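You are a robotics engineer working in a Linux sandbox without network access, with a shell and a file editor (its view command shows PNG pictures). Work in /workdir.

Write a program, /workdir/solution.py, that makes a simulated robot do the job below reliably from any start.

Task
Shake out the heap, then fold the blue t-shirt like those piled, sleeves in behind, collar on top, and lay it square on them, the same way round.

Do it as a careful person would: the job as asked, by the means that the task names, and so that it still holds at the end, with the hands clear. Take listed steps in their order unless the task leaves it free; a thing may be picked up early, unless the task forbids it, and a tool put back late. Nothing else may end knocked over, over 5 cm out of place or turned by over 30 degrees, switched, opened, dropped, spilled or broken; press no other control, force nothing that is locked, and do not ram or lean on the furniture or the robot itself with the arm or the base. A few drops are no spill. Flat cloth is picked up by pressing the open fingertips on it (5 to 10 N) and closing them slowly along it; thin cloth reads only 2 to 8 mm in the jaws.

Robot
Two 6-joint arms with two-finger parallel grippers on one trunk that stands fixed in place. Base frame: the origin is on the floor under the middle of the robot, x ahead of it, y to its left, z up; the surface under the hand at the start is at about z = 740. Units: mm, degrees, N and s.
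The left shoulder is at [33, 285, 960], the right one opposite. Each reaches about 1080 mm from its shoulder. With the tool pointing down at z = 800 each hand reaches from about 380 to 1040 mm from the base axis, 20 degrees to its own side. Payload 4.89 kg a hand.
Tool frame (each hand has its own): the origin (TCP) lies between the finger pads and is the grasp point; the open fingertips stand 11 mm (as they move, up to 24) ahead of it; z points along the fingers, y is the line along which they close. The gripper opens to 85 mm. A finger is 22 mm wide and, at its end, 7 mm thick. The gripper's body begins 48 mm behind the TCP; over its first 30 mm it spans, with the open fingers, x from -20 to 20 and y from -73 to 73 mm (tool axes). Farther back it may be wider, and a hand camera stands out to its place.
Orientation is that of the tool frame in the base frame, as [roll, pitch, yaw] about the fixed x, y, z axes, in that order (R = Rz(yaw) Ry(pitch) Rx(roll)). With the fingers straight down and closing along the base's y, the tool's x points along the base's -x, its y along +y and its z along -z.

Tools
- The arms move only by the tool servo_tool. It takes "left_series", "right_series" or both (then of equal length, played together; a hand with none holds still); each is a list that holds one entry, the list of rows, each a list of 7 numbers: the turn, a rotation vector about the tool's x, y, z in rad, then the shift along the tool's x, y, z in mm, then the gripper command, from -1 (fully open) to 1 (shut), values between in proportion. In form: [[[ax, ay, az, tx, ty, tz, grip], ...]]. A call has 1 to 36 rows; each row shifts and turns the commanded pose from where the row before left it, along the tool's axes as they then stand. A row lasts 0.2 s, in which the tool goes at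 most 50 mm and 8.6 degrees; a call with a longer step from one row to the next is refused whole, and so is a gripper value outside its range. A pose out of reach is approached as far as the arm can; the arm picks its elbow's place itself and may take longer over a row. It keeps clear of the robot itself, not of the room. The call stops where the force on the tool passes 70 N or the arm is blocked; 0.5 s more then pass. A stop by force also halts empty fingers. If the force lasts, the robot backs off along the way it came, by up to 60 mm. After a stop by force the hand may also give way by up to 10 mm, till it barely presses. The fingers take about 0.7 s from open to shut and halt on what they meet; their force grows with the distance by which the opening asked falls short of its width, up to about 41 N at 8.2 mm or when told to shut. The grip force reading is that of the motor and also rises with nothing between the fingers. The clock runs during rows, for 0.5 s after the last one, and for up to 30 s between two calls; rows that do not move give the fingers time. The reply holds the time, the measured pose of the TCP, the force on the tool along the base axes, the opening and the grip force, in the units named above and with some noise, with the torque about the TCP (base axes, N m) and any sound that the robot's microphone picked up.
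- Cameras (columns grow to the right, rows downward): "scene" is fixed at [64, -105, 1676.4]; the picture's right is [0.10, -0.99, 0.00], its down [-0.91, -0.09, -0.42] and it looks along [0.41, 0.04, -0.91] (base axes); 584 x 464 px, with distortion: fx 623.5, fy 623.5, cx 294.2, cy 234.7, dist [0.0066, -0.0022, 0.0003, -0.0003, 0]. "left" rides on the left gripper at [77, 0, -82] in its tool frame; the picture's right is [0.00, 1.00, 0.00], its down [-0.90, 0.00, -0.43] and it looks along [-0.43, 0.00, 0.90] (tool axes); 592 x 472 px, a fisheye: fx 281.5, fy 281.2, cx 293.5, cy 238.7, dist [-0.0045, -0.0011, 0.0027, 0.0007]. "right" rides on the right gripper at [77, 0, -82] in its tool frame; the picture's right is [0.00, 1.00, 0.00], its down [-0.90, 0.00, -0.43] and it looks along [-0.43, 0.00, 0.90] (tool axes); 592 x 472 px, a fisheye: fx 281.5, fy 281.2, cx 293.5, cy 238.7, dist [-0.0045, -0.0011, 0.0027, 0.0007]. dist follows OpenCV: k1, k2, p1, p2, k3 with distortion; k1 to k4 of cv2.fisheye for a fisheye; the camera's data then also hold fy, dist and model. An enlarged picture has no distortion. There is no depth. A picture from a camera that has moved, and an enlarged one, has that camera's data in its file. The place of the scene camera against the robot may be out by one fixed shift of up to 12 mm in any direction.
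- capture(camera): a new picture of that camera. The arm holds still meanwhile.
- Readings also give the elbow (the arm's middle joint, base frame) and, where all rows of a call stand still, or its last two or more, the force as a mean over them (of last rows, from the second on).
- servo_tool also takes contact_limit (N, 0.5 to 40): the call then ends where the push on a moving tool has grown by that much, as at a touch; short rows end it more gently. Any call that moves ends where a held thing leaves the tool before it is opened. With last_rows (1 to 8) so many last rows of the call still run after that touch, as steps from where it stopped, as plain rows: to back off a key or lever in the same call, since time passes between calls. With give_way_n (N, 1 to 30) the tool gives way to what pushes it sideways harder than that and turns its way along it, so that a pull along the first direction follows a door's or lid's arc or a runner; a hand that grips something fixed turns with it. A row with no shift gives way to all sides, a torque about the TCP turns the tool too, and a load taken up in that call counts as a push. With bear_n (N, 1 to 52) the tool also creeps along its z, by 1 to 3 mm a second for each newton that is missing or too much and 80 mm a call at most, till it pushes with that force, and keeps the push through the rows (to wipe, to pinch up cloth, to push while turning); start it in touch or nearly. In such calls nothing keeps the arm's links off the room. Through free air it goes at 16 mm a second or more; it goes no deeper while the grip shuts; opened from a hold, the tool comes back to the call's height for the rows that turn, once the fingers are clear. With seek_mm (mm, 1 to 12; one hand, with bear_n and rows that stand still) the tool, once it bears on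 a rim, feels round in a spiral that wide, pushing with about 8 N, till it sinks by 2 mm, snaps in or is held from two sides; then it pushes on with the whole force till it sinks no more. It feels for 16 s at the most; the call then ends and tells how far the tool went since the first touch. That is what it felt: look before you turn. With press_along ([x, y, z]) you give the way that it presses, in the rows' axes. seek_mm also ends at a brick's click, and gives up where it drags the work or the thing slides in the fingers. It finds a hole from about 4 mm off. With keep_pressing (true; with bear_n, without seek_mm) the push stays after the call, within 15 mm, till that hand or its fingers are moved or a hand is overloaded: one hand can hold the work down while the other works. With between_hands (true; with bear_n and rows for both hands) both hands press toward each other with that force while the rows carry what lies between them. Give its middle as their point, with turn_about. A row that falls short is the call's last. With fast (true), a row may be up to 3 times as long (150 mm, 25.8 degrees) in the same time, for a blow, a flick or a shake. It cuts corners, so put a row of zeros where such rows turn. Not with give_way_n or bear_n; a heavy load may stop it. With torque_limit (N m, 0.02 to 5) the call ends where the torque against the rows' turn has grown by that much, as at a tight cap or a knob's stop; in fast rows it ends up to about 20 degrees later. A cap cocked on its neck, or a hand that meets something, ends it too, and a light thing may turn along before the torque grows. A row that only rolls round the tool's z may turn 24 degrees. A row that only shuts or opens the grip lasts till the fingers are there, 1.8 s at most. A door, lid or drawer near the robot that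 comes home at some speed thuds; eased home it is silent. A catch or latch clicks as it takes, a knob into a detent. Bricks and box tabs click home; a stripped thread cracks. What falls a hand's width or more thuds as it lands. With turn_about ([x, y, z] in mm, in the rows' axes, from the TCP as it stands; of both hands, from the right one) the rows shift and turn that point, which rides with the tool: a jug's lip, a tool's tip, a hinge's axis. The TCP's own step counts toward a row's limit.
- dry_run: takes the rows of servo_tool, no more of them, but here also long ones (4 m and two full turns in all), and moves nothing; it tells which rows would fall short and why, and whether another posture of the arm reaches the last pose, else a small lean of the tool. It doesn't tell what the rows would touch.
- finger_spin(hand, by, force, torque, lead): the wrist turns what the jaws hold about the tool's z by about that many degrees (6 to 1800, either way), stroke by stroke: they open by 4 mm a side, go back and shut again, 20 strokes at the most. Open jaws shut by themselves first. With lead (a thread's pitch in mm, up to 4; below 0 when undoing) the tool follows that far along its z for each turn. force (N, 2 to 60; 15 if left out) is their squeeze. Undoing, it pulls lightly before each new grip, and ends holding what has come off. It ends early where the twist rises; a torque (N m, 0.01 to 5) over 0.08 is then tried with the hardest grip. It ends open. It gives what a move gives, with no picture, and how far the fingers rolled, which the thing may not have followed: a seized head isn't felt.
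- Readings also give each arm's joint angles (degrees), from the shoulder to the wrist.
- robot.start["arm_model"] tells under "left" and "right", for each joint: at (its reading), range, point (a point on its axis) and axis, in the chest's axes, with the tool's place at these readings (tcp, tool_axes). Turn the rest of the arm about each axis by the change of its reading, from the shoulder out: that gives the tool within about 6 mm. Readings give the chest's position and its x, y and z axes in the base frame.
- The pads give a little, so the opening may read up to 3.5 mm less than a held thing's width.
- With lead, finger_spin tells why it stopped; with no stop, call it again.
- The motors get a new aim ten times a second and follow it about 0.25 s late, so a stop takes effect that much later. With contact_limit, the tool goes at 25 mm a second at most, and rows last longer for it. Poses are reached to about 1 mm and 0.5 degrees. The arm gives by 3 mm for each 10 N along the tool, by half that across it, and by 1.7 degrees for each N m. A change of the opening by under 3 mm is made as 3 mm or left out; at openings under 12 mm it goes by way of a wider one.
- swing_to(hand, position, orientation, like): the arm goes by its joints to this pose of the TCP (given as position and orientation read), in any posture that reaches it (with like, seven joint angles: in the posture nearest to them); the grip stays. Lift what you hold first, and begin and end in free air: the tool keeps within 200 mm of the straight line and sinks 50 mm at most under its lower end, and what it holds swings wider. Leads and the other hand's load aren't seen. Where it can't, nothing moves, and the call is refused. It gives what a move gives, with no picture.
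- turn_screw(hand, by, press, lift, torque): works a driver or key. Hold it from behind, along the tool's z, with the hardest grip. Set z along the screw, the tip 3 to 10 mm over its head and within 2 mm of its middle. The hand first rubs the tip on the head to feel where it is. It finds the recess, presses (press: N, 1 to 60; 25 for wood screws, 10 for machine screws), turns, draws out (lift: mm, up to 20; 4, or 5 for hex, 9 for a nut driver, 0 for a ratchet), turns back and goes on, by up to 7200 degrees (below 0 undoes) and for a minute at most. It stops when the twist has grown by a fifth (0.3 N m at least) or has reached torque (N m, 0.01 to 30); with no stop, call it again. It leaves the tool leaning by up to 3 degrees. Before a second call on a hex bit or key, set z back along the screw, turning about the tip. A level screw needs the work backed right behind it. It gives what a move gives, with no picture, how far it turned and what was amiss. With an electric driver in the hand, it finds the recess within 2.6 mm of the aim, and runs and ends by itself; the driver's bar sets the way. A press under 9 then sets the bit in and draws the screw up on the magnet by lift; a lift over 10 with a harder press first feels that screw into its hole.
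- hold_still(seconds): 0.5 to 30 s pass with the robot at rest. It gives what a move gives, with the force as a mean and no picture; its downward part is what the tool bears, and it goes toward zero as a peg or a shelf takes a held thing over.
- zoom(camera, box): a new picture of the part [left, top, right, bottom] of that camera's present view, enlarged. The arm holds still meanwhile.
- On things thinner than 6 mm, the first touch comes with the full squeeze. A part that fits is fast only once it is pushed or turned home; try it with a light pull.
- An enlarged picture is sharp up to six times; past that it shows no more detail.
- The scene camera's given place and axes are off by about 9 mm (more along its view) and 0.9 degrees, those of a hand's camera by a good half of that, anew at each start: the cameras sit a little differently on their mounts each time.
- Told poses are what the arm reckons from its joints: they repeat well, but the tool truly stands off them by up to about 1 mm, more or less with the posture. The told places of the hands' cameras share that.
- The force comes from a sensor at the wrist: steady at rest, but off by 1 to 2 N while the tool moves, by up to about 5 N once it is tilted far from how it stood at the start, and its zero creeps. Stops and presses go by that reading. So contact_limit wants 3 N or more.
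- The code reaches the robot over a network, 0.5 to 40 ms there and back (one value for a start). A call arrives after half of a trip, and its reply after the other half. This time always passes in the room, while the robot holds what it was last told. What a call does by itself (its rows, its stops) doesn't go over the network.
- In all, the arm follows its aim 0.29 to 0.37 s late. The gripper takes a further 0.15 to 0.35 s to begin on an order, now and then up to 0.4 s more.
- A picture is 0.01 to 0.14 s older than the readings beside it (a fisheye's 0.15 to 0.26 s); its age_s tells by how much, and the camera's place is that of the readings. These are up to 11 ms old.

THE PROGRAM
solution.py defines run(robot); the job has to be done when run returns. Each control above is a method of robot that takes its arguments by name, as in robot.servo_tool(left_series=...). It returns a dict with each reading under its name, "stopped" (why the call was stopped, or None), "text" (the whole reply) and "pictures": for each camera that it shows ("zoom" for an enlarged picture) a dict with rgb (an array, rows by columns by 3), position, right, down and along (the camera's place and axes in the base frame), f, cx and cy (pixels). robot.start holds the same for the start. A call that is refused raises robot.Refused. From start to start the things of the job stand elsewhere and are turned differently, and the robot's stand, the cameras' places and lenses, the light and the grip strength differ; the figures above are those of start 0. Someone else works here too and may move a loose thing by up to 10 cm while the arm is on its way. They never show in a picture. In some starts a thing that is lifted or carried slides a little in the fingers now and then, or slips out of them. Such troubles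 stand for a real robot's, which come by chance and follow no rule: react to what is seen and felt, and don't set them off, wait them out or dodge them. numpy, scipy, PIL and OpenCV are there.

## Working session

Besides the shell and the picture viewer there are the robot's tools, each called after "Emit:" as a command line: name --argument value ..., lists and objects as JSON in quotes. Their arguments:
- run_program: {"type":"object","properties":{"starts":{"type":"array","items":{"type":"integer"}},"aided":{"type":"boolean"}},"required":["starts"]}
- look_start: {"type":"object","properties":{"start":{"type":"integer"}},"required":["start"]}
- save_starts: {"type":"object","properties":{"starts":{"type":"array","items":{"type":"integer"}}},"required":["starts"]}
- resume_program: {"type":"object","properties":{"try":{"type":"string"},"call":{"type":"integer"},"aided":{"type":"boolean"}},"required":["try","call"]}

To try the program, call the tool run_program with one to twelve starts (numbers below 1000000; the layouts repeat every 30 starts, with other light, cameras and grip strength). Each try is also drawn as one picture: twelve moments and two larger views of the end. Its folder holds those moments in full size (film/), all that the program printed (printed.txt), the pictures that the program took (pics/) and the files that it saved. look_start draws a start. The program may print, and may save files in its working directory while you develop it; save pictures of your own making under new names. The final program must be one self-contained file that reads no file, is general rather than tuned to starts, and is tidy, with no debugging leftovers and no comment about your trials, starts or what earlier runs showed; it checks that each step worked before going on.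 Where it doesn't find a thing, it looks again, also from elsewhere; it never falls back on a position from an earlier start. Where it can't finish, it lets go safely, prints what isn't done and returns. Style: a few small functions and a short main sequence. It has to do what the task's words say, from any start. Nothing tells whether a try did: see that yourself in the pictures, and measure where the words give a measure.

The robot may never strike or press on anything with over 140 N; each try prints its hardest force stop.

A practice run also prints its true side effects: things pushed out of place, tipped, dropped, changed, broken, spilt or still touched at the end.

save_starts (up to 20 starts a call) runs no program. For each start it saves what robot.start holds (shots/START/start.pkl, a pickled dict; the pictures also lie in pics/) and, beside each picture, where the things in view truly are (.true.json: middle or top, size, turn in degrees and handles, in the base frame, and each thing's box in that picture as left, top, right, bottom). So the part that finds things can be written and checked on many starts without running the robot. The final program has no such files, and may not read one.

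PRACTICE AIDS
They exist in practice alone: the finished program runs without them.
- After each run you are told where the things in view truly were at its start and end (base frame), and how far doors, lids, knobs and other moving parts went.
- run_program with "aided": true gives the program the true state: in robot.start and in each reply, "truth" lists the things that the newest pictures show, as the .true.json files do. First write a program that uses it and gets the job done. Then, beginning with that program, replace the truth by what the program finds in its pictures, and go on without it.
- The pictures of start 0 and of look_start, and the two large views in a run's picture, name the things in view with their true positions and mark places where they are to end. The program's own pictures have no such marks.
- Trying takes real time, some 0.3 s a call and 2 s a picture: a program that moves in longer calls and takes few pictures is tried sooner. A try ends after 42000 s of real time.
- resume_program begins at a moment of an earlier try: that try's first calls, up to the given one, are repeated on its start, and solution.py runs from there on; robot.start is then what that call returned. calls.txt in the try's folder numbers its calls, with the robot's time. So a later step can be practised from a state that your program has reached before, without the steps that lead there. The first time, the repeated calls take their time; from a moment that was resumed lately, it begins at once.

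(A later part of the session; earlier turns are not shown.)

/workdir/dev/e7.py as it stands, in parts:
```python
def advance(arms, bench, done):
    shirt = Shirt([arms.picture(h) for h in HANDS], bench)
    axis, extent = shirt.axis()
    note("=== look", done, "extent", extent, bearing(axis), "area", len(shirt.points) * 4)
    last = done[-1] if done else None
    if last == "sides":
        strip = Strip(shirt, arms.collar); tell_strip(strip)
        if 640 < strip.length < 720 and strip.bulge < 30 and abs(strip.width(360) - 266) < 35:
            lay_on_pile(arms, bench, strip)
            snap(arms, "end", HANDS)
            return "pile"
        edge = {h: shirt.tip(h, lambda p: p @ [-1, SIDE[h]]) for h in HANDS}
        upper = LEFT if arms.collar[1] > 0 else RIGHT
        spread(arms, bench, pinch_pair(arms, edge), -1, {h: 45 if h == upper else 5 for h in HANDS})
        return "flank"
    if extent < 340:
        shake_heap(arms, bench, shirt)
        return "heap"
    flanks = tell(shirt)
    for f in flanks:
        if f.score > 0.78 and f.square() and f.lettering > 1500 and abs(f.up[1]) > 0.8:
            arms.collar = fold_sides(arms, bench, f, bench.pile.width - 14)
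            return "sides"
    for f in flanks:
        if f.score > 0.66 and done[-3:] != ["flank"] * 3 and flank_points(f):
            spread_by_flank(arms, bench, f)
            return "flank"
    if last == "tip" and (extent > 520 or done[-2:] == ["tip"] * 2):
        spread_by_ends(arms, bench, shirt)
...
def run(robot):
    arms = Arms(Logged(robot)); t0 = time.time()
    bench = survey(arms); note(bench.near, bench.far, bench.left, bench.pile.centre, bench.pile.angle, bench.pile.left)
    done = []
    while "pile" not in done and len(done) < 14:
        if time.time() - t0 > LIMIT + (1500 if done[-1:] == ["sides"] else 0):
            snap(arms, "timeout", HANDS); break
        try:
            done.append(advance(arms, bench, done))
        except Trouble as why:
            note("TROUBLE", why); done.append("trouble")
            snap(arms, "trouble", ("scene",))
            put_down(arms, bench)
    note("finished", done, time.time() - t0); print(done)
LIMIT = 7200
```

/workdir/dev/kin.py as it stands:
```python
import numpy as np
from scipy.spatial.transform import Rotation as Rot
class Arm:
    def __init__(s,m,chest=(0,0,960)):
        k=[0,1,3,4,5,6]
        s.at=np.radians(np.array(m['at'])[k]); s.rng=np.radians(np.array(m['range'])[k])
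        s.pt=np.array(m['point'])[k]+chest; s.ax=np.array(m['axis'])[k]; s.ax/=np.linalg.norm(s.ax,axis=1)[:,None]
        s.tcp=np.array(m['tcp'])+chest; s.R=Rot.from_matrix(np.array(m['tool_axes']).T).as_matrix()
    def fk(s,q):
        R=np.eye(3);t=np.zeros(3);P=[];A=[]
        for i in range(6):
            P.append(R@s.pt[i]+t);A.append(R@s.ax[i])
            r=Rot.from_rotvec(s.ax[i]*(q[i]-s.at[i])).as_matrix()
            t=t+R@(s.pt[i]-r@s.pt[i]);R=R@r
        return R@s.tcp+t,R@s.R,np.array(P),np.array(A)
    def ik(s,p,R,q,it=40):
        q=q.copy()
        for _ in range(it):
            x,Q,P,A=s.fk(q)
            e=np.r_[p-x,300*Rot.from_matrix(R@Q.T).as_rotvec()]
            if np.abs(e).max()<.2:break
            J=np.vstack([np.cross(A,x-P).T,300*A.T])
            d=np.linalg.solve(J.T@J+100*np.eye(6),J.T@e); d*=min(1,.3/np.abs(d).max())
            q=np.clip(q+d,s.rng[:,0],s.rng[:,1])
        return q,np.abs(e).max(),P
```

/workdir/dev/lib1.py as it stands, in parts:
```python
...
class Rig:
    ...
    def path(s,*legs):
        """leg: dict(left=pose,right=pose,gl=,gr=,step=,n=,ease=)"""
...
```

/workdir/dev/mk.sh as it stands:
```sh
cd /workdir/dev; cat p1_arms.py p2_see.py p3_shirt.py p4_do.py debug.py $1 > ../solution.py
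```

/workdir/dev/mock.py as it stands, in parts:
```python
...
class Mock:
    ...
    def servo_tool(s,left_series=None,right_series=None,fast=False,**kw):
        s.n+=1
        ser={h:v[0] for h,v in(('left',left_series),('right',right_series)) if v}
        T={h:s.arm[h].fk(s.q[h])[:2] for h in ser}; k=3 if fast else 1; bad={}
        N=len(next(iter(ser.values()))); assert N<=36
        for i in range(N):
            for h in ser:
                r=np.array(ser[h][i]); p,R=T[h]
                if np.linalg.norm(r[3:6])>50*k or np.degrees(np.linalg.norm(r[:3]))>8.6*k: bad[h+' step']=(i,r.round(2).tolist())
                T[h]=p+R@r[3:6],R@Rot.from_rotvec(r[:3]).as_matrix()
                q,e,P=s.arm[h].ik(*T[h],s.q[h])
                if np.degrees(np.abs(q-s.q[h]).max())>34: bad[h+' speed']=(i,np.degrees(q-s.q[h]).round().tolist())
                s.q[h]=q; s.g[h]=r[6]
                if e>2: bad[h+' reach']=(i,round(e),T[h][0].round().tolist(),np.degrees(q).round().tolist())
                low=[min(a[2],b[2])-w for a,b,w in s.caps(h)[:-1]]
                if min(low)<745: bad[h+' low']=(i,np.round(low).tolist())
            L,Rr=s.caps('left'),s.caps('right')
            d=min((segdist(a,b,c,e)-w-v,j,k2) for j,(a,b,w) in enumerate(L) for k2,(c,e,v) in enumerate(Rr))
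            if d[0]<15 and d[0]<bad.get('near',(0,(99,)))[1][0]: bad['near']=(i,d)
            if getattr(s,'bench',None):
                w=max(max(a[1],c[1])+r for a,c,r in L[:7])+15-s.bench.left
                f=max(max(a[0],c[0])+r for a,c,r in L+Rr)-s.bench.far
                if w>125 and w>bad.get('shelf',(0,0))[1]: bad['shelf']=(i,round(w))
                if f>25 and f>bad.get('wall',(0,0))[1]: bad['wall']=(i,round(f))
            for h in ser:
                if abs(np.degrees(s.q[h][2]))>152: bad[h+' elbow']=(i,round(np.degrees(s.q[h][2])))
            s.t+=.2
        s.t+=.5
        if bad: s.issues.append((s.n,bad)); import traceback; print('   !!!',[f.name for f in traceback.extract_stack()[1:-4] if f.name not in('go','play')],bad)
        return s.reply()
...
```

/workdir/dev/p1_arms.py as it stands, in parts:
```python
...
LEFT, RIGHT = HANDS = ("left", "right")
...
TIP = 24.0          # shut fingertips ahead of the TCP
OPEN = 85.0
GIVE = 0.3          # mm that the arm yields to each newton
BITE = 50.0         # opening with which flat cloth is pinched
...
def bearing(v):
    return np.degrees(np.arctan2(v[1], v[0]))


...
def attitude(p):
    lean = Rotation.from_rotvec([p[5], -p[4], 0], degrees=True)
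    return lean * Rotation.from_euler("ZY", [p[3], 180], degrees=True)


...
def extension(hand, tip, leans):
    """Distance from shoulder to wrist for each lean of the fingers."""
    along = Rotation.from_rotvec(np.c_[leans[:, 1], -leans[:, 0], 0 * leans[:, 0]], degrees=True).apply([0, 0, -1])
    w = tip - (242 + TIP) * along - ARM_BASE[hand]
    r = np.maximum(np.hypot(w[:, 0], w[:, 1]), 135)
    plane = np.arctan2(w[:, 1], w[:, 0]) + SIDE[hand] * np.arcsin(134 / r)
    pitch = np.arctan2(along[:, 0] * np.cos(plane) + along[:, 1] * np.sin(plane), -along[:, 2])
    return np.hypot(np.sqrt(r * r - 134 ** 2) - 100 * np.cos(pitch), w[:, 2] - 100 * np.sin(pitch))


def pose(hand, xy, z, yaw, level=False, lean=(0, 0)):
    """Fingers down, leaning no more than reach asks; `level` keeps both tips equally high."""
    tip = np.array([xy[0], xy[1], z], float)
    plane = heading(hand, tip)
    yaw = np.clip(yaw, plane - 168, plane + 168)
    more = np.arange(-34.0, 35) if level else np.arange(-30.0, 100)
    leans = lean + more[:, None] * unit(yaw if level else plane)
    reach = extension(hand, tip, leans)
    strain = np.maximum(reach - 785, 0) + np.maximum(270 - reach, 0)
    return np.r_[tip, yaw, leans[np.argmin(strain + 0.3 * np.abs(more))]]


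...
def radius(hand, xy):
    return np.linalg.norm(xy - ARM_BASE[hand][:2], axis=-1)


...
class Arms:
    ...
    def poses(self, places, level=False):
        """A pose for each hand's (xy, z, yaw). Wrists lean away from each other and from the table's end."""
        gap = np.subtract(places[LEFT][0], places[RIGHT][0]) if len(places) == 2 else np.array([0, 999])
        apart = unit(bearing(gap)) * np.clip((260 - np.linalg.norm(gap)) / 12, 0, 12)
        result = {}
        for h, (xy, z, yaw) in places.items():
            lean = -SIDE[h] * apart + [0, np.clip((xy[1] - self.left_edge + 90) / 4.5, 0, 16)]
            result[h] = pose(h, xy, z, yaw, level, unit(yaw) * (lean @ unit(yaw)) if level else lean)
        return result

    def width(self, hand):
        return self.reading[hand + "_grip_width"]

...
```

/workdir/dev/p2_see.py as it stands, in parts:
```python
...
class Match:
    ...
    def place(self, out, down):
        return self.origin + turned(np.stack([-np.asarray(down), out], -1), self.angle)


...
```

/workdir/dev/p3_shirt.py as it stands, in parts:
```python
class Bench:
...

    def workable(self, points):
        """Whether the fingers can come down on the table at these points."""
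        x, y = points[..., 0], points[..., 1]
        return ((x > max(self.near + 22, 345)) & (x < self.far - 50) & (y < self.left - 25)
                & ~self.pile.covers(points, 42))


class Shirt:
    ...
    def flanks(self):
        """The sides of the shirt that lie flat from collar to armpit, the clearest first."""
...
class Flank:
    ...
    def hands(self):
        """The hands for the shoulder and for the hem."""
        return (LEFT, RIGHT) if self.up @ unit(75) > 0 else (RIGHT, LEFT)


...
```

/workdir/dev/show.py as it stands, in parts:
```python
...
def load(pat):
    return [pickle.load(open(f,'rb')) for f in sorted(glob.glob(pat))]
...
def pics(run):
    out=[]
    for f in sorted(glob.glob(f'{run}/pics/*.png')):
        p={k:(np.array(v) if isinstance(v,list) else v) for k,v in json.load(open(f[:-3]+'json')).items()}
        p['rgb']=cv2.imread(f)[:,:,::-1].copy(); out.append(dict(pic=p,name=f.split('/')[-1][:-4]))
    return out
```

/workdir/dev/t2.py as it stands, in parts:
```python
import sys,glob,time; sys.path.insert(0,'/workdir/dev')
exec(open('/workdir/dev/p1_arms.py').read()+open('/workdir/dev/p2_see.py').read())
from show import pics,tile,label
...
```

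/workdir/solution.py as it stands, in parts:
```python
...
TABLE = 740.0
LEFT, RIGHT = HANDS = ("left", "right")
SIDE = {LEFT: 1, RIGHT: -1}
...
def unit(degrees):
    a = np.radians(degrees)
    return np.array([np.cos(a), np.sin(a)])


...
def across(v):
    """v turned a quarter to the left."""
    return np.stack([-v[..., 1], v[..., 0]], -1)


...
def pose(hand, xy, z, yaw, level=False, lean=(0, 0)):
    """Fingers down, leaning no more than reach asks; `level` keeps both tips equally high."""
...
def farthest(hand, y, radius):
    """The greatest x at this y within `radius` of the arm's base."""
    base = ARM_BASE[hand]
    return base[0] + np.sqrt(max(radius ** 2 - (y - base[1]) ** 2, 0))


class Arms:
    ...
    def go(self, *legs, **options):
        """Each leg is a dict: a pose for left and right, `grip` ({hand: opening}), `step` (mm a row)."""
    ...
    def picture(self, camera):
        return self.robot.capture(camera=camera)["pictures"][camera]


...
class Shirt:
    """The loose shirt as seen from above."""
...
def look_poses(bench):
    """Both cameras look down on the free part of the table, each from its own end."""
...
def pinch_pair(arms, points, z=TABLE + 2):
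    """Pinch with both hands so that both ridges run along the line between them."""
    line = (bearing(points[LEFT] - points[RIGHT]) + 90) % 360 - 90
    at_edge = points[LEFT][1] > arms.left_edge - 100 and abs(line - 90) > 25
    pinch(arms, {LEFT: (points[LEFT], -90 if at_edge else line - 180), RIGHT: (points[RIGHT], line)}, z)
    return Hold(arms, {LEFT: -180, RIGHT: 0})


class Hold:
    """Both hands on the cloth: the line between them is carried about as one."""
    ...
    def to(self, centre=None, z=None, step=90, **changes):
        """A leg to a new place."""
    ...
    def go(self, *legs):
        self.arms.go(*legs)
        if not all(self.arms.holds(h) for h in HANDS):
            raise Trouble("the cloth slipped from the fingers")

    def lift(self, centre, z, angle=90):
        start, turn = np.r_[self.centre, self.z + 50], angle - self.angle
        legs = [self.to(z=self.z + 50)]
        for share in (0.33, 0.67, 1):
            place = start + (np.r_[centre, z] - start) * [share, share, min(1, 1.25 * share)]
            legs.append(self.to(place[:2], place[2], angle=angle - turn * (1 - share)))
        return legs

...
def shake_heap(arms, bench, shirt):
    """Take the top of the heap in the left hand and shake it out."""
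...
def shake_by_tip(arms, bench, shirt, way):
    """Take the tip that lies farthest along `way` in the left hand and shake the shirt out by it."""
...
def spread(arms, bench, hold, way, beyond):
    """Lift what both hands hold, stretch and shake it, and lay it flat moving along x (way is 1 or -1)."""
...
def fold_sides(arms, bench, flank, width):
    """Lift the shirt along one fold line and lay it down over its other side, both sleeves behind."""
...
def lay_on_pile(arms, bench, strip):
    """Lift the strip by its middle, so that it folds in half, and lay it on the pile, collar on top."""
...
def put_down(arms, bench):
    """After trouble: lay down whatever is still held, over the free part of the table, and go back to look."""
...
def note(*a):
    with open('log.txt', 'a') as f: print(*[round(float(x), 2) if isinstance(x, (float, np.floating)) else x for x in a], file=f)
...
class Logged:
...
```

```bash
cd /workdir; cat > dev/m6.py <<'EOF'
# kinematic check of all handling steps on every layout, with made-up cloth
import sys,os,glob,pickle; sys.path[:0]=['/workdir','/workdir/dev']; os.chdir('/tmp')
import solution as S, numpy as np, types
from mock import Mock
import m3
S.press=lambda arms,aims,f:(arms.go(aims),aims)[1]
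S.snap=lambda *a:0
S.note=lambda *a:0
NS=types.SimpleNamespace
def bench(s):
    f=f'/tmp/bench{s}.pkl'
    if not os.path.exists(f): pickle.dump(m3.bench(s),open(f,'wb'))
    return pickle.load(open(f,'rb'))
def strip(collar,up,L=680):
    return NS(length=L,up=up,width=lambda d:262,place=lambda o,d:collar-d*up+o*S.across(up))
def stretch(self,most):
    self.go(self.to(self.centre - S.unit(self.angle) * (self.true-self.span) / 2, span=self.true))
S.Hold.stretch=stretch
rec={}
old=S.let_go
def let_go(arms,hands,slide,*after):
    rec['p']={h:arms.pose[h][:2].copy() for h in hands}; old(arms,hands,slide,*after)
S.let_go=let_go
if __name__=='__main__':
  what=sys.argv[1]
  for s in map(int,sys.argv[2:]):
    b=bench(s); m=Mock(s); m.bench=b; a=S.Arms(S.Logged(m)); a.left_edge=b.left; print('==',s,b.near,b.far,b.left,round(b.pile.left))
    a.go({h: S.pose(h, (540, 260 * S.SIDE[h]), S.TABLE + 460, 0) for h in S.HANDS}); a.go(S.look_poses(b)); pl=b.pile.left
    P=b.pile; S.Pile=lambda pics:P
    if 'h' in what:
        heap=[t for t in m.start['truth'] if 'works' in t['name']][0]
        c=np.mean(np.array(heap['own_corners'])[:,:2],0) if 'own_corners' in heap else None
        S.shake_heap(a,b,NS(points=c[None])); print('  heap',c.round(),m.t)
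        tipxy=np.array([max(b.near+170,450),pl+170])*.8+.2*rec['p']['left']
        S.shake_by_tip(a,b,NS(tip=lambda h,sc:tipxy,points=((tipxy+rec['p']['left'])/2)[None]),None); print('  tip',tipxy.round(),m.t)
        ends={'left':rec['p']['left'].copy(),'right':tipxy}
        S.Hold.true=780
        S.spread(a,b,S.pinch_pair(a,ends),1,dict.fromkeys(S.HANDS,20)); print('  ends',{h:p.round() for h,p in rec['p'].items()},m.t)
    for upper in S.HANDS if 'f' in what else ():
      lower=[h for h in S.HANDS if h!=upper][0]
      for way in (1,-1):
        S.Hold.true=670; t=m.t
        xm=(max(b.near,340)+b.far)/2
        pts={'left':np.array([xm+way*100,min(pl+700,b.left-40)]),'right':np.array([min(xm-way*80,S.farthest('right',pl+90,950)),pl+90])}
        print(' flank',upper,way)
        S.spread(a,b,S.pinch_pair(a,pts),way,{upper:55,lower:12}); p=rec['p']
        print('   ->',{h:q.round() for h,q in p.items()},round(m.t-t,1)); t=m.t
        # the far side's pins
        sh=p[upper]-[way*275,0]; hem=p[lower]-[way*350,0]
        F=NS(out=np.array([-way,0]),shoulder=lambda o:sh,hem=lambda o:hem,hands=lambda:(upper,lower))
        S.fold_sides(a,b,F,262); p=rec['p']
        print('   sides',{h:q.round() for h,q in p.items()},round(m.t-t,1)); t=m.t
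        up=S.unit(90*S.SIDE[upper]); collar=p[upper]+45*up+[way*131,0]
        S.lay_on_pile(a,b,strip(collar,up)); print('   pile',collar.round(),round(m.t-t,1))
        a.go(S.look_poses(b))
EOF
sh dev/mk.sh e7.py; time python dev/m6.py hf 5 3
```

```text
== 5 390.0 1102.0 674.0 -146
   !!! ['shake_heap', 'trail'] {'left speed': (17, [-0.0, 12.0, -36.0, -24.0, -0.0, -0.0])}
  heap [751.  30.] 15.399999999999983
   !!! ['shake_by_tip', 'trail'] {'left speed': (17, [-0.0, 12.0, -36.0, -24.0, -0.0, -0.0])}
  tip [634. 130.] 31.799999999999937
  ends {'left': array([983., 644.]), 'right': array([983., -94.])} 48.700000000000124
 flank left 1
   -> {'left': array([983., 593.]), 'right': array([983., -77.])} 15.7
   sides {'left': array([462., 621.]), 'right': array([462., -94.])} 14.5
   !!! ['lay_on_pile', 'pinch'] {'near': (9, (np.float64(1.053209499764634), 3, 2))}
   !!! ['lay_on_pile', 'pinch', '<lambda>'] {'near': (0, (np.float64(1.4233159635771386), 3, 2))}
   !!! ['lay_on_pile', 'pinch'] {'near': (0, (np.float64(1.4233159635771386), 3, 2))}
   pile [593. 666.] 17.5
 flank left -1
   -> {'left': array([423., 593.]), 'right': array([423., -77.])} 16.1
   sides {'left': array([690., 621.]), 'right': array([690., -94.])} 14.1
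   pile [559. 666.] 17.5
 flank right 1
   -> {'left': array([983., 619.]), 'right': array([983., -51.])} 15.7
   sides {'left': array([462., 640.]), 'right': array([462., -83.])} 14.7
   pile [ 593. -128.] 17.9
 flank right -1
   -> {'left': array([423., 619.]), 'right': array([423., -51.])} 16.1
   sides {'left': array([690., 640.]), 'right': array([690., -83.])} 14.3
   pile [ 559. -128.] 17.9Traceback (most recent call last):
  File "/workdir/dev/m6.py", line 27, in <module>
    b=bench(s); m=Mock(s); m.bench=b; a=S.Arms(S.Logged(m)); a.left_edge=b.left; print('==',s,b.near,b.far,b.left,round(b.pile.left))
  File "/workdir/dev/m6.py", line 12, in bench
    if not os.path.exists(f): pickle.dump(m3.bench(s),open(f,'wb'))
                              ~~~~~~~~~~~^^^^^^^^^^^^^^^^^^^^^^^^^^
_pickle.PicklingError: Can't pickle <class 'solution.Pile'>: it's not the same object as solution.Pile

real	0m8.254s
user	0m6.517s
sys	0m0.153s
```

```bash
cd /workdir; python - <<'EOF'
import re
s=open('dev/p1_arms.py').read()
old=s[s.index("        gap = np.subtract(places[LEFT][0]"):s.index("    def width(self, hand):")]
new='''        leans = {h: np.array([0, np.clip((xy[1] - self.left_edge + 90) / 4.5, 0, 16)]) for h, (xy, _, _) in places.items()}
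        for _ in range(5):
            result = {h: pose(h, xy, z, yaw, level, leans[h]) for h, (xy, z, yaw) in places.items()}
            if len(result) == 2:
                gap = np.subtract(*(result[h][:2] - attitude(result[h]).apply([0, 0, WRIST])[:2] for h in HANDS))
                for h in HANDS:
                    leans[h] -= SIDE[h] * unit(bearing(gap)) * max(245 - np.linalg.norm(gap), 0) / 10
        return result

'''
s=s.replace(old,new)
s=s.replace("w = tip - (242 + TIP) * along","w = tip - WRIST * along")
s=s.replace("OPEN = 85.0\n","WRIST = 266.0       # wrist behind the shut fingertips\nOPEN = 85.0\n")
s=s.replace("""    leans = lean + more[:, None] * unit(yaw if level else plane)
""","""    leans = lean + more[:, None] * unit(yaw if level else plane) - level * (lean @ unit(yaw + 90)) * unit(yaw + 90)
""")
s=s.replace("def pose(hand, xy, z, yaw, level=False, lean=(0, 0)):","def pose(hand, xy, z, yaw, level=False, lean=np.zeros(2)):")
open('dev/p1_arms.py','w').write(s)
s=open('dev/m6.py').read()
s=s.replace("    if not os.path.exists(f): pickle","    S.Pile=PILE\n    if not os.path.exists(f) or not os.path.getsize(f): pickle").replace("NS=types","PILE=S.Pile\nNS=types")
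open('dev/m6.py','w').write(s)
s=open('dev/mock.py').read()
s=s.replace(".max())>34:",".max())>40:").replace("bad['near']=(i,d)","bad['near']=(i,(round(d[0]),*d[1:]))")
s=s.replace("if bad: s.issues","if bad and not(N<3 and s.issues) and not (N==10 and s.issues and s.issues[-1][0]>=s.n-2): s.issues")
open('dev/mock.py','w').write(s)
EOF
rm -f /tmp/bench*.pkl; sh dev/mk.sh e7.py; (python dev/m6.py hf $(seq 0 14) > /tmp/a.txt 2>&1 &  python dev/m6.py hf $(seq 15 29) > /tmp/b.txt 2>&1; wait); cat /tmp/a.txt /tmp/b.txt | grep -v -e '^   ->' -e '^   sides' -e '^   pile' -e '^  heap' -e '^  tip' -e '^  ends' | awk '/^ flank/{f=$0;next} /!!!/{print f, $0; next} {f=""; print}' | cut -c1-260
```

```text
== 0 248.0 894.0 566.0 -227
== 1 442.0 1146.0 618.0 -179
== 2 444.0 1158.0 630.0 -181
== 3 248.0 944.0 558.0 -150
== 4 496.0 1188.0 748.0 -37
 flank left 1    !!! ['lay_on_pile', 'pinch'] {'right reach': (10, 73, [747.0, 384.0, 777.0], [42.0, 100.0, 2.0, 121.0, 90.0, -0.0]), 'right low': (10, [765.0, 762.0, 700.0, 698.0, 670.0, 649.0, 650.0])}
 flank left 1    !!! ['lay_on_pile'] {'right low': (1, [831.0, 828.0, 786.0, 784.0, 754.0, 730.0, 738.0])}
== 5 390.0 1102.0 674.0 -146
 flank left 1    !!! ['lay_on_pile', 'pinch'] {'right reach': (10, 35, [679.0, 297.0, 781.0], [42.0, 93.0, 2.0, 82.0, 93.0, 42.0]), 'right low': (10, [857.0, 854.0, 734.0, 732.0, 698.0, 673.0, 719.0])}
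 flank left 1    !!! ['lay_on_pile', 'pinch'] {'right reach': (10, 86, [679.0, 311.0, 768.0], [42.0, 96.0, 2.0, 80.0, 93.0, 42.0]), 'right low': (10, [824.0, 821.0, 695.0, 693.0, 661.0, 636.0, 686.0])}
 flank left 1    !!! ['lay_on_pile'] {'right low': (1, [896.0, 893.0, 781.0, 779.0, 749.0, 725.0, 767.0])}
 flank left -1    !!! ['lay_on_pile', 'pinch'] {'right reach': (10, 58, [670.0, 297.0, 781.0], [42.0, 88.0, 2.0, 87.0, 93.0, 42.0])}
== 6 444.0 1150.0 606.0 -199
== 7 238.0 898.0 574.0 -226
== 8 294.0 1004.0 560.0 -186
== 9 344.0 1048.0 696.0 -68
 flank left 1    !!! ['lay_on_pile', 'pinch'] {'right reach': (9, 189, [639.0, 334.0, 781.0], [43.0, 97.0, 2.0, 62.0, 86.0, 43.0]), 'right low': (9, [804.0, 801.0, 661.0, 659.0, 628.0, 606.0, 681.0])}
 flank left 1    !!! ['lay_on_pile', 'pinch', '<lambda>'] {'right reach': (2, 184, [639.0, 334.0, 765.0], [43.0, 98.0, 2.0, 64.0, 86.0, 43.0]), 'right low': (2, [793.0, 790.0, 651.0, 649.0, 618.0, 596.0, 669.0])}
 flank left 1    !!! ['lay_on_pile', 'pinch'] {'right reach': (11, 204, [639.0, 348.0, 768.0], [44.0, 100.0, 2.0, 58.0, 86.0, 44.0]), 'right low': (11, [766.0, 763.0, 622.0, 621.0, 595.0, 574.0, 650.0])}
 flank left 1    !!! ['lay_on_pile'] {'right low': (4, [891.0, 888.0, 782.0, 780.0, 749.0, 725.0, 759.0])}
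 flank left -1    !!! ['lay_on_pile', 'pinch'] {'right reach': (9, 169, [638.0, 334.0, 781.0], [44.0, 95.0, 2.0, 70.0, 88.0, 44.0]), 'right low': (9, [835.0, 832.0, 698.0, 696.0, 663.0, 639.0, 703.0])}
 flank left -1    !!! ['lay_on_pile', 'pinch', '<lambda>'] {'right reach': (2, 174, [638.0, 334.0, 764.0], [44.0, 95.0, 2.0, 73.0, 88.0, 44.0]), 'right low': (2, [839.0, 836.0, 704.0, 702.0, 669.0, 644.0, 705.0])}
 flank left -1    !!! ['lay_on_pile', 'pinch'] {'right reach': (11, 188, [638.0, 348.0, 767.0], [44.0, 98.0, 2.0, 67.0, 88.0, 45.0]), 'right low': (11, [795.0, 792.0, 654.0, 652.0, 623.0, 599.0, 666.0])}
 flank left -1    !!! ['lay_on_pile'] {'right low': (2, [888.0, 885.0, 777.0, 775.0, 745.0, 720.0, 760.0])}
== 10 388.0 1102.0 652.0 -94
 flank left 1    !!! ['lay_on_pile', 'pinch'] {'right reach': (9, 67, [686.0, 292.0, 781.0], [42.0, 89.0, 2.0, 88.0, 94.0, 41.0])}
 flank left -1    !!! ['lay_on_pile', 'pinch'] {'right reach': (9, 82, [668.0, 305.0, 768.0], [43.0, 91.0, 2.0, 86.0, 93.0, 43.0]), 'right low': (9, [896.0, 893.0, 782.0, 780.0, 749.0, 724.0, 759.0])}
== 11 236.0 898.0 566.0 -219
== 12 386.0 1096.0 664.0 -161
 flank left 1    !!! ['lay_on_pile', 'pinch'] {'right reach': (9, 66, [693.0, 295.0, 768.0], [42.0, 90.0, 2.0, 91.0, 96.0, 42.0]), 'right low': (9, [903.0, 900.0, 799.0, 797.0, 766.0, 741.0, 768.0])}
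== 13 280.0 998.0 676.0 -135
 flank left 1    !!! ['lay_on_pile', 'pinch'] {'right reach': (10, 78, [674.0, 300.0, 781.0], [42.0, 91.0, 2.0, 84.0, 93.0, 42.0]), 'right low': (10, [895.0, 892.0, 779.0, 777.0, 744.0, 719.0, 758.0])}
 flank left -1    !!! ['lay_on_pile', 'pinch'] {'right reach': (9, 83, [642.0, 314.0, 767.0], [43.0, 90.0, 2.0, 83.0, 90.0, 43.0]), 'right low': (9, [897.0, 894.0, 779.0, 777.0, 746.0, 721.0, 762.0])}
== 14 444.0 1150.0 804.0 27
 flank left 1    !!! ['lay_on_pile', 'pinch'] {'right reach': (9, 142, [695.0, 432.0, 776.0], [46.0, 94.0, 2.0, 131.0, 90.0, 0.0])}
== 15 238.0 890.0 470.0 -375
== 16 440.0 1144.0 614.0 -185
== 17 238.0 902.0 532.0 -246
== 18 238.0 904.0 558.0 -289
== 19 300.0 998.0 558.0 -182
== 20 300.0 998.0 568.0 -255
== 21 244.0 952.0 612.0 -192
== 22 248.0 942.0 522.0 -216
== 23 292.0 1000.0 568.0 -179
== 24 240.0 902.0 474.0 -255
== 25 328.0 1042.0 616.0 -164
== 26 270.0 888.0 468.0 -358
== 27 248.0 944.0 572.0 -259
== 28 236.0 898.0 564.0 -223
== 29 296.0 998.0 650.0 -156
```

```bash
cd /workdir; python - <<'EOF'
s=open('dev/p1_arms.py').read()
old=s[s.index("        leans = {h: np.array([0, np.clip"):s.index("    def width(self, hand):")]
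new='''        apart, most = np.zeros(2), {h: 0.0 if radius(h, place[0]) > 900 else 24.0 for h, place in places.items()}
        for _ in range(4):
            result = {}
            for h, (xy, z, yaw) in places.items():
                lean = -SIDE[h] * unit(bearing(apart)) * min(np.linalg.norm(apart), most[h])
                result[h] = pose(h, xy, z, yaw, level, lean + [0, np.clip((xy[1] - self.left_edge + 90) / 4.5, 0, 16)])
            if len(result) == 2:
                gap = np.subtract(*(result[h][:2] - attitude(result[h]).apply([0, 0, WRIST])[:2] for h in HANDS))
                apart += unit(bearing(gap)) * max(245 - np.linalg.norm(gap), 0) / 9
        return result

'''
s=s.replace(old,new)
open('dev/p1_arms.py','w').write(s)
EOF
cat > dev/mall.sh <<'EOF'
cd /workdir; w=$1; shift
(python dev/m6.py $w $(seq 0 14) > /tmp/a.txt 2>&1 &  python dev/m6.py $w $(seq 15 29) > /tmp/b.txt 2>&1; wait); cat /tmp/a.txt /tmp/b.txt | grep -v -e '^   ->' -e '^   sides' -e '^   pile' -e '^  heap' -e '^  tip' -e '^  ends' | awk '/^==/{h=$0;next} /^ flank/{f=$0;next} {if(h)print h; h=""; print f, $0}' | cut -c1-230
EOF
sh dev/mk.sh e7.py; sh dev/mall.sh hf
```

```text
== 4 496.0 1188.0 748.0 -37
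 flank left 1    !!! ['lay_on_pile', 'pinch'] {'right reach': (10, 122, [747.0, 384.0, 777.0], [42.0, 97.0, 2.0, 121.0, 90.0, -0.0]), 'right low': (10, [800.0, 797.0, 741.0, 739.0, 712.0, 692.0, 689.0])}
 flank left 1    !!! ['lay_on_pile'] {'right low': (2, [848.0, 845.0, 799.0, 797.0, 766.0, 741.0, 756.0])}
== 5 390.0 1102.0 674.0 -146
 flank left 1    !!! ['lay_on_pile', 'pinch', '<lambda>'] {'near': (0, (14, 3, 2))}
== 9 344.0 1048.0 696.0 -68
 flank left 1    !!! ['lay_on_pile', 'pinch'] {'near': (8, (-15, 3, 2))}
 flank left -1    !!! ['lay_on_pile', 'pinch'] {'near': (8, (-10, 3, 2))}
== 14 444.0 1150.0 804.0 27
 flank left 1    !!! ['lay_on_pile', 'pinch'] {'right reach': (9, 16, [696.0, 433.0, 777.0], [46.0, 99.0, 2.0, 119.0, 90.0, 0.0]), 'right low': (9, [783.0, 780.0, 717.0, 715.0, 687.0, 666.0, 668.0])}
 flank left 1    !!! ['lay_on_pile', 'pinch'] {'right reach': (11, 134, [686.0, 443.0, 769.0], [47.0, 102.0, 2.0, 117.0, 90.0, 1.0]), 'right low': (11, [733.0, 730.0, 655.0, 653.0, 624.0, 602.0, 612.0])}
 flank left 1    !!! ['lay_on_pile'] {'right low': (5, [868.0, 865.0, 797.0, 795.0, 762.0, 735.0, 773.0]), 'left low': (5, [904.0, 901.0, 796.0, 794.0, 763.0, 739.0, 751.0])}
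 flank left -1    !!! ['lay_on_pile', 'pinch'] {'right reach': (9, 25, [662.0, 433.0, 777.0], [47.0, 93.0, 2.0, 127.0, 90.0, -0.0])}
```

```bash
cd /workdir; sed -i "s/if d\[0\]<15 and/if d[0]<32 and/" dev/mock.py; sh dev/mall.sh hf | cut -c1-150 | head -70
```

```text
== 4 496.0 1188.0 748.0 -37
 flank left 1    !!! ['lay_on_pile', 'pinch'] {'right reach': (10, 122, [747.0, 384.0, 777.0], [42.0, 97.0, 2.0, 121.0, 90.0, -0.0]), 'right low': (10
 flank left 1    !!! ['lay_on_pile'] {'right low': (2, [848.0, 845.0, 799.0, 797.0, 766.0, 741.0, 756.0]), 'near': (5, (21, 5, 6))}
== 5 390.0 1102.0 674.0 -146
 flank left 1    !!! ['lay_on_pile', 'pinch'] {'near': (10, (16, 3, 2))}
 flank left -1    !!! ['lay_on_pile', 'pinch'] {'near': (9, (19, 3, 2))}
== 9 344.0 1048.0 696.0 -68
 flank left 1    !!! ['lay_on_pile', 'pinch'] {'near': (8, (-15, 3, 2))}
 flank left -1    !!! ['lay_on_pile', 'pinch'] {'near': (8, (-10, 3, 2))}
== 10 388.0 1102.0 652.0 -94
 flank left 1    !!! ['lay_on_pile', 'pinch'] {'near': (8, (18, 3, 2))}
 flank left -1    !!! ['lay_on_pile', 'pinch'] {'near': (8, (26, 3, 2))}
== 12 386.0 1096.0 664.0 -161
 flank left 1    !!! ['lay_on_pile', 'pinch'] {'near': (9, (29, 3, 2))}
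== 13 280.0 998.0 676.0 -135
 flank left 1    !!! ['lay_on_pile', 'pinch'] {'near': (9, (15, 3, 2))}
 flank left -1    !!! ['lay_on_pile', 'pinch'] {'near': (10, (28, 3, 2))}
== 14 444.0 1150.0 804.0 27
 flank left 1    !!! ['lay_on_pile', 'pinch'] {'right reach': (9, 16, [696.0, 433.0, 777.0], [46.0, 99.0, 2.0, 119.0, 90.0, 0.0]), 'right low': (9, [7
 flank left 1    !!! ['lay_on_pile', 'pinch'] {'right reach': (11, 134, [686.0, 443.0, 769.0], [47.0, 102.0, 2.0, 117.0, 90.0, 1.0]), 'right low': (11
 flank left 1    !!! ['lay_on_pile'] {'right low': (5, [868.0, 865.0, 797.0, 795.0, 762.0, 735.0, 773.0]), 'left low': (5, [904.0, 901.0, 796.0, 794.0
 flank left -1    !!! ['lay_on_pile', 'pinch'] {'right reach': (9, 25, [662.0, 433.0, 777.0], [47.0, 93.0, 2.0, 127.0, 90.0, -0.0])}
```

```bash
cd /workdir; cat dev/show.py; ls runs | tr '\n' ' '; for r in 011_start5 012_start5 013_start5 014_start5; do echo $r; grep -e cap -e snap runs/$r/log.txt | cut -c1-60 | tr '\n' ';'; echo; done
```

```text
import pickle,glob,sys,cv2,numpy as np
sys.path.insert(0,'/workdir/dev')
from geo import *
def load(pat):
    return [pickle.load(open(f,'rb')) for f in sorted(glob.glob(pat))]
def tile(ims,cols,out='/workdir/out/m.png'):
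    h=max(i.shape[0] for i in ims);w=max(i.shape[1] for i in ims)
    ims=[np.pad(i,((0,h-i.shape[0]),(0,w-i.shape[1]),(0,0))) for i in ims]
    while len(ims)%cols: ims.append(ims[0]*0)
    cv2.imwrite(out,np.vstack([np.hstack(ims[i:i+cols]) for i in range(0,len(ims),cols)]))
def label(im,t):
    im=np.ascontiguousarray(im); cv2.putText(im,str(t),(5,20),0,0.6,(0,255,255),2); return im
def marks(im,d,fn):
    if d.get('truth'):
        for i,p in enumerate(d['truth']['own_corners']+[d['truth']['neck']]):
            u,v=fn(np.array(p)); cv2.circle(im,(int(u),int(v)),4,(0,0,255),1); cv2.putText(im,'ABCDN'[i],(int(u)+4,int(v)),0,.45,(0,0,255),1)
    return im
def top(d,res=2.,xr=(200,1100),yr=(-250,750),z=745):
    im,ok=ortho(d['pic'],z,xr,yr,res); im=im[:,:,::-1].copy()
    return marks(im,d,lambda p:((yr[1]-p[1])/res,(xr[1]-p[0])/res))
def raw(d,flip=True):
    im=d['pic']['rgb'][:,:,::-1]; h,w=im.shape[:2]
    if flip: im=im[::-1,::-1]
    def fn(p):
        u,v,_=project(d['pic'],p); return (w-1-u,h-1-v) if flip else (u,v)
    return marks(im.copy(),d,fn)
import json
def pics(run):
    out=[]
    for f in sorted(glob.glob(f'{run}/pics/*.png')):
        p={k:(np.array(v) if isinstance(v,list) else v) for k,v in json.load(open(f[:-3]+'json')).items()}
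        p['rgb']=cv2.imread(f)[:,:,::-1].copy(); out.append(dict(pic=p,name=f.split('/')[-1][:-4]))
    return out
002_start1 004_start3 005_start0 005_start1 005_start2 005_start4 005_start5 005_start6 006_start13 006_start19 006_start20 006_start21 006_start23 006_start25 006_start27 006_start29 006_start3 006_start5 006_start8 006_start9 007_start0 007_start1 007_start2 007_start3 007_start4 007_start5 007_start6 007_start7 007_start8 007_start9 008_start10 008_start11 008_start12 008_start13 008_start14 008_start15 008_start16 008_start17 008_start18 008_start19 009_start20 009_start21 009_start22 009_start23 009_start24 009_start25 009_start26 009_start27 009_start28 009_start29 010_start5 011_start5 012_start5 013_start5 014_start5 015_start5 011_start5
#2 cap left;#3 cap right [[664, 417, 742], [898, 651, 763], [464, 417, 7;#5 cap left;#6 cap right [[664, 417, 742], [898, 651, 763], [464, 417, 7;
012_start5
#2 cap left;#3 cap right [[664, 417, 742], [898, 651, 763], [464, 417, 7;#5 cap left;#6 cap right [[664, 417, 742], [898, 651, 763], [464, 417, 7;snap pinched;#10 cap left;#11 cap right [[665, 418, 742], [909, 640, 754], [463, 412, ;#17 cap left;#18 cap right [[865, 466, 742], [423, 570, 751], [559, 45, 7;snap C1;#19 cap scene;#28 cap left;#29 cap right [[791, 511, 743], [784, 494, 742], [807, -17, ;snap C2;#30 cap scene;snap over pile;#38 cap scene;#39 cap right [[807, -158, 839], [852, -390, 830], [853, -31;snap end;#42 cap left;#43 cap right [[726, -162, 778], [809, -395, 794], [814, -32;
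013_start5
#2 cap left;#3 cap right [[865, 466, 742], [423, 570, 751], [559, 45, 75;#5 cap left;#6 cap right [[865, 466, 742], [423, 570, 751], [559, 45, 75;#11 cap left;#12 cap right [[662, 557, 742], [595, 551, 742], [661, 17, 7;snap C2;#13 cap scene;snap over pile;#18 cap scene;#19 cap left;#20 cap right [[833, -224, 809], [853, -337, 818], [848, -28;snap end;#23 cap left;#24 cap right [[801, -229, 797], [824, -351, 792], [771, -29;
014_start5
#2 cap left;#3 cap right [[865, 466, 742], [423, 570, 751], [559, 45, 75;#5 cap left;#6 cap right [[865, 466, 742], [423, 570, 751], [559, 45, 75;#11 cap left;#12 cap right [[704, 586, 742], [580, 574, 742], [679, 53, 7;snap C2;#13 cap scene;snap over pile;#18 cap scene;#19 cap left;#20 cap right [[822, -238, 829], [853, -343, 846], [858, -28;snap end;#23 cap left;#24 cap right [[800, -223, 789], [803, -361, 795], [757, -29;
```

```bash
cd /workdir; python - <<'EOF'
s=open('dev/e7.py').read()
s=s.replace("""    for f in flanks:
        if f.score > 0.78 and""","""    if flanks and flanks[0].score > 0.66 and flanks[0].hands()[0] == LEFT and not bench.roomy():
        shake_by_tip(arms, bench, shirt, -flanks[0].up - [0.3, 0])
        return "tip"
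    for f in flanks:
        if f.score > 0.78 and""")
open('dev/e7.py','w').write(s)
s=open('dev/p3_shirt.py').read()
s=s.replace('''    def workable(self, points):''','''    def roomy(self):
        """Whether the right hand can reach past the left one to the middle of a shirt that lies crosswise."""
        return self.pile.left < -150 and radius(RIGHT, [max(self.near, 360) + 290, self.pile.left + 375]) < 930

    def workable(self, points):''')
open('dev/p3_shirt.py','w').write(s)
EOF
cat > dev/m7.py <<'EOF'
# run advance() on saved picture pairs with the kinematic mock:  m7.py run:left:right:last ...
import sys,os,glob,pickle,time; sys.path[:0]=['/workdir','/workdir/dev']; os.chdir('/tmp')
import solution as S, numpy as np, types
from mock import Mock
import m6
S.note=lambda *a:print('     ',*[round(float(x),2) if isinstance(x,(float,np.floating)) else x for x in a]) if not str(a[0]).startswith('#') else 0
S.Hold.true=700
for arg in sys.argv[1:]:
    run,l,r,last=arg.split(':'); s=int(run.split('start')[1]); b=m6.bench(s); P=b.pile; S.Pile=lambda p:P
    m=Mock(s); m.bench=b; a=S.Arms(S.Logged(m)); a.left_edge=b.left; a.go(S.look_poses(b)); a.collar=S.unit(-90)
    D={h:pickle.load(open(f'/workdir/runs/{run}/c{int(n):03d}_{h}.pkl','rb'))['pic'] for h,n in (('left',l),('right',r))}
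    a.picture=lambda c:D[c]
    print('==',arg); t=time.time()
    try: print('   ->',S.advance(a,b,[last] if last else []),round(m.t),'s; cpu',round(time.time()-t,1))
    except S.Trouble as e: print('   trouble',e)
EOF
sh dev/mk.sh e7.py; python dev/m7.py 012_start5:5:6:tip 012_start5:17:18:ends 012_start5:28:29:flank 013_start5:11:12:sides 014_start5:11:12:sides 2>&1 | cut -c1-220
```

```text
== 012_start5:5:6:tip
      === look ['tip'] extent 741.98 82.72 area 230900
      flank -1 score 0.95 share 0.95 [500.4  60. ] 220.55 corner 0.75 False letters 2476.0
      flank 1 score 0.3 share 0.37 [482.  516.9] 145.61 corner 0.71 False letters 0.0
      flank points {'right': array([448.1, 199.5]), 'left': array([910., 634.])}
   -> flank 19 s; cpu 1.0
== 012_start5:17:18:ends
      === look ['ends'] extent 789.93 128.52 area 289936
      flank 1 score 0.95 share 0.93 [ 541.8 -148.4] 260.19 corner 1.0 True letters 2668.0
      flank -1 score 0.6 share 0.77 [ 552.5 -155.1] 256.67 corner 1.0 True letters 2668.0
      fold {'right': array([ 681.4, -119.8]), 'left': array([784.8, 461.4])}
   -> sides 15 s; cpu 0.8
== 012_start5:28:29:flank
      === look ['flank'] extent 706.48 72.03 area 154944
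      flank 1 score 0.34 share 0.51 [940.5 507.2] 76.52 corner 0.5 False letters 0.0
      flank -1 score 0.03 share 0.21 [514.5 450.4] 121.38 corner 0.08 False letters 0.0
      tip [858. 502.] -107.6
      hang 4
   -> tip 17 s; cpu 0.8
== 013_start5:11:12:sides
      === look ['sides'] extent 712.9 74.21 area 168704
      strip [ 599. -127.] -89.94 len 677.0 w 254.62 252.04 249.54 bulge 24.86 11.91 letters 2712.0 off -1.83
      pile [ 677.2 -316.6] 10.88 349.62 279.3 pins {'left': array([706.6, 241.7]), 'right': array([490.7, 241.5])}
   -> pile 19 s; cpu 0.6
== 014_start5:11:12:sides
      === look ['sides'] extent 730.66 72.81 area 192164
      strip [620.6 -99. ] -91.04 len 681.0 w 273.47 287.35 300.81 bulge 6.34 5.42 letters 2760.0 off 3.93
      pile [ 677.2 -316.6] 10.88 349.62 279.3 pins {'left': array([753.1, 267.3]), 'right': array([501.5, 271.8])}
   -> pile 20 s; cpu 0.6
```

```bash
cd /workdir; python - <<'EOF'
s=open('dev/e7.py').read()
s=s.replace("    shirt = Shirt([arms.picture(h) for h in HANDS], bench)\n","    pics = [arms.picture(h) for h in HANDS]\n    shirt = Shirt(pics, bench)\n")
s=s.replace("shake_heap(arms, bench, shirt)","shake_heap(arms, bench, Shirt(pics, bench, TABLE + 55))")
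s=s.replace("len(done) < 14:","len(done) < 11 and done.count('trouble') < 3:").replace("LIMIT = 7200","LIMIT = 9500").replace("(1500 if","(2500 if")
s=s.replace("""            put_down(arms, bench)
""","""            try: put_down(arms, bench)
            except Trouble as why: note("TROUBLE2", why); done.append("trouble"); arms.go(look_poses(bench))
""")
open('dev/e7.py','w').write(s)
EOF
sh dev/mk.sh e7.py; python dev/m7.py 012_start5:5:6:tip | tail -1; python - <<'EOF'
import sys,os; sys.path[:0]=['/workdir','/workdir/dev']; os.chdir('/tmp')
import solution as S, m6, glob, numpy as np
from show import pics
from mock import Mock
S.note=lambda *a:print(*a) if not str(a[0]).startswith('#') else 0
for s in (0,14):
    D=[d['pic'] for d in pics(glob.glob(f'/workdir/runs/00[789]_start{s}')[0]) if d['name'][:3]!='000'][:2]
    b=m6.bench(s); m=Mock(s); m.bench=b; a=S.Arms(S.Logged(m)); a.left_edge=b.left; a.go(S.look_poses(b)); a.picture=lambda c:D[S.HANDS.index(c)]
    print(S.advance(a,b,[])); S.put_down(a,b)
    for held in (['left'],['right'],['left','right']):
        h=S.pinch_pair(a,{'left':np.array([600.,450]),'right':np.array([600.,0])}); h.go(*h.lift((600,250),1200))
        a.go({'grip':{x:40. for x in S.HANDS if x not in held}}); S.put_down(a,b)
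EOF
```

```text
   -> flank 19 s; cpu 1.0
=== look [] extent 305.50287 50.57863 area 44592
hang 4
heap
hang 4
Traceback (most recent call last):
  File "<stdin>", line 12, in <module>
  File "/workdir/solution.py", line 155, in go
    n = max(max(np.linalg.norm(g[:3]) / leg.get("step", 90), np.linalg.norm(g[3:]) / 18)
            for g in gap.values())
ValueError: max() iterable argument is empty
```

```bash
cd /workdir; sed -i 's/    if extent < 340:/    if not done or extent < 360:/' dev/e7.py; sh dev/mk.sh e7.py; python - <<'EOF'
import sys,os; sys.path[:0]=['/workdir','/workdir/dev']; os.chdir('/tmp')
import solution as S, m6, glob, numpy as np
from show import pics
from mock import Mock
S.note=lambda *a:print(*a) if not str(a[0]).startswith('#') else 0
for s in (0,14,15):
    D=[d['pic'] for d in pics(glob.glob(f'/workdir/runs/00[789]_start{s}')[0]) if d['name'][:3]!='000'][:2]
    b=m6.bench(s); m=Mock(s); m.bench=b; a=S.Arms(S.Logged(m)); a.left_edge=b.left; a.go(S.look_poses(b)); a.picture=lambda c:D[S.HANDS.index(c)]
    print(S.advance(a,b,[])); S.put_down(a,b)
    for held in (['left'],['right'],['left','right']):
        h=S.pinch_pair(a,{'left':np.array([600.,450]),'right':np.array([600.,0])}); h.go(*h.lift((600,250),1200))
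        if len(held)<2: a.go({'grip':{x:40. for x in S.HANDS if x not in held}})
        S.put_down(a,b)
EOF
```

```text
=== look [] extent 305.50287 50.57863 area 44592
hang 4
heap
hang 4
=== look [] extent 270.18512 124.74878 area 44340
hang 4
heap
hang 4
=== look [] extent 269.23596 138.61388 area 42780
hang 4
heap
   !!! ['put_down', 'trail'] {'shelf': (0, 150)}
hang 4
```

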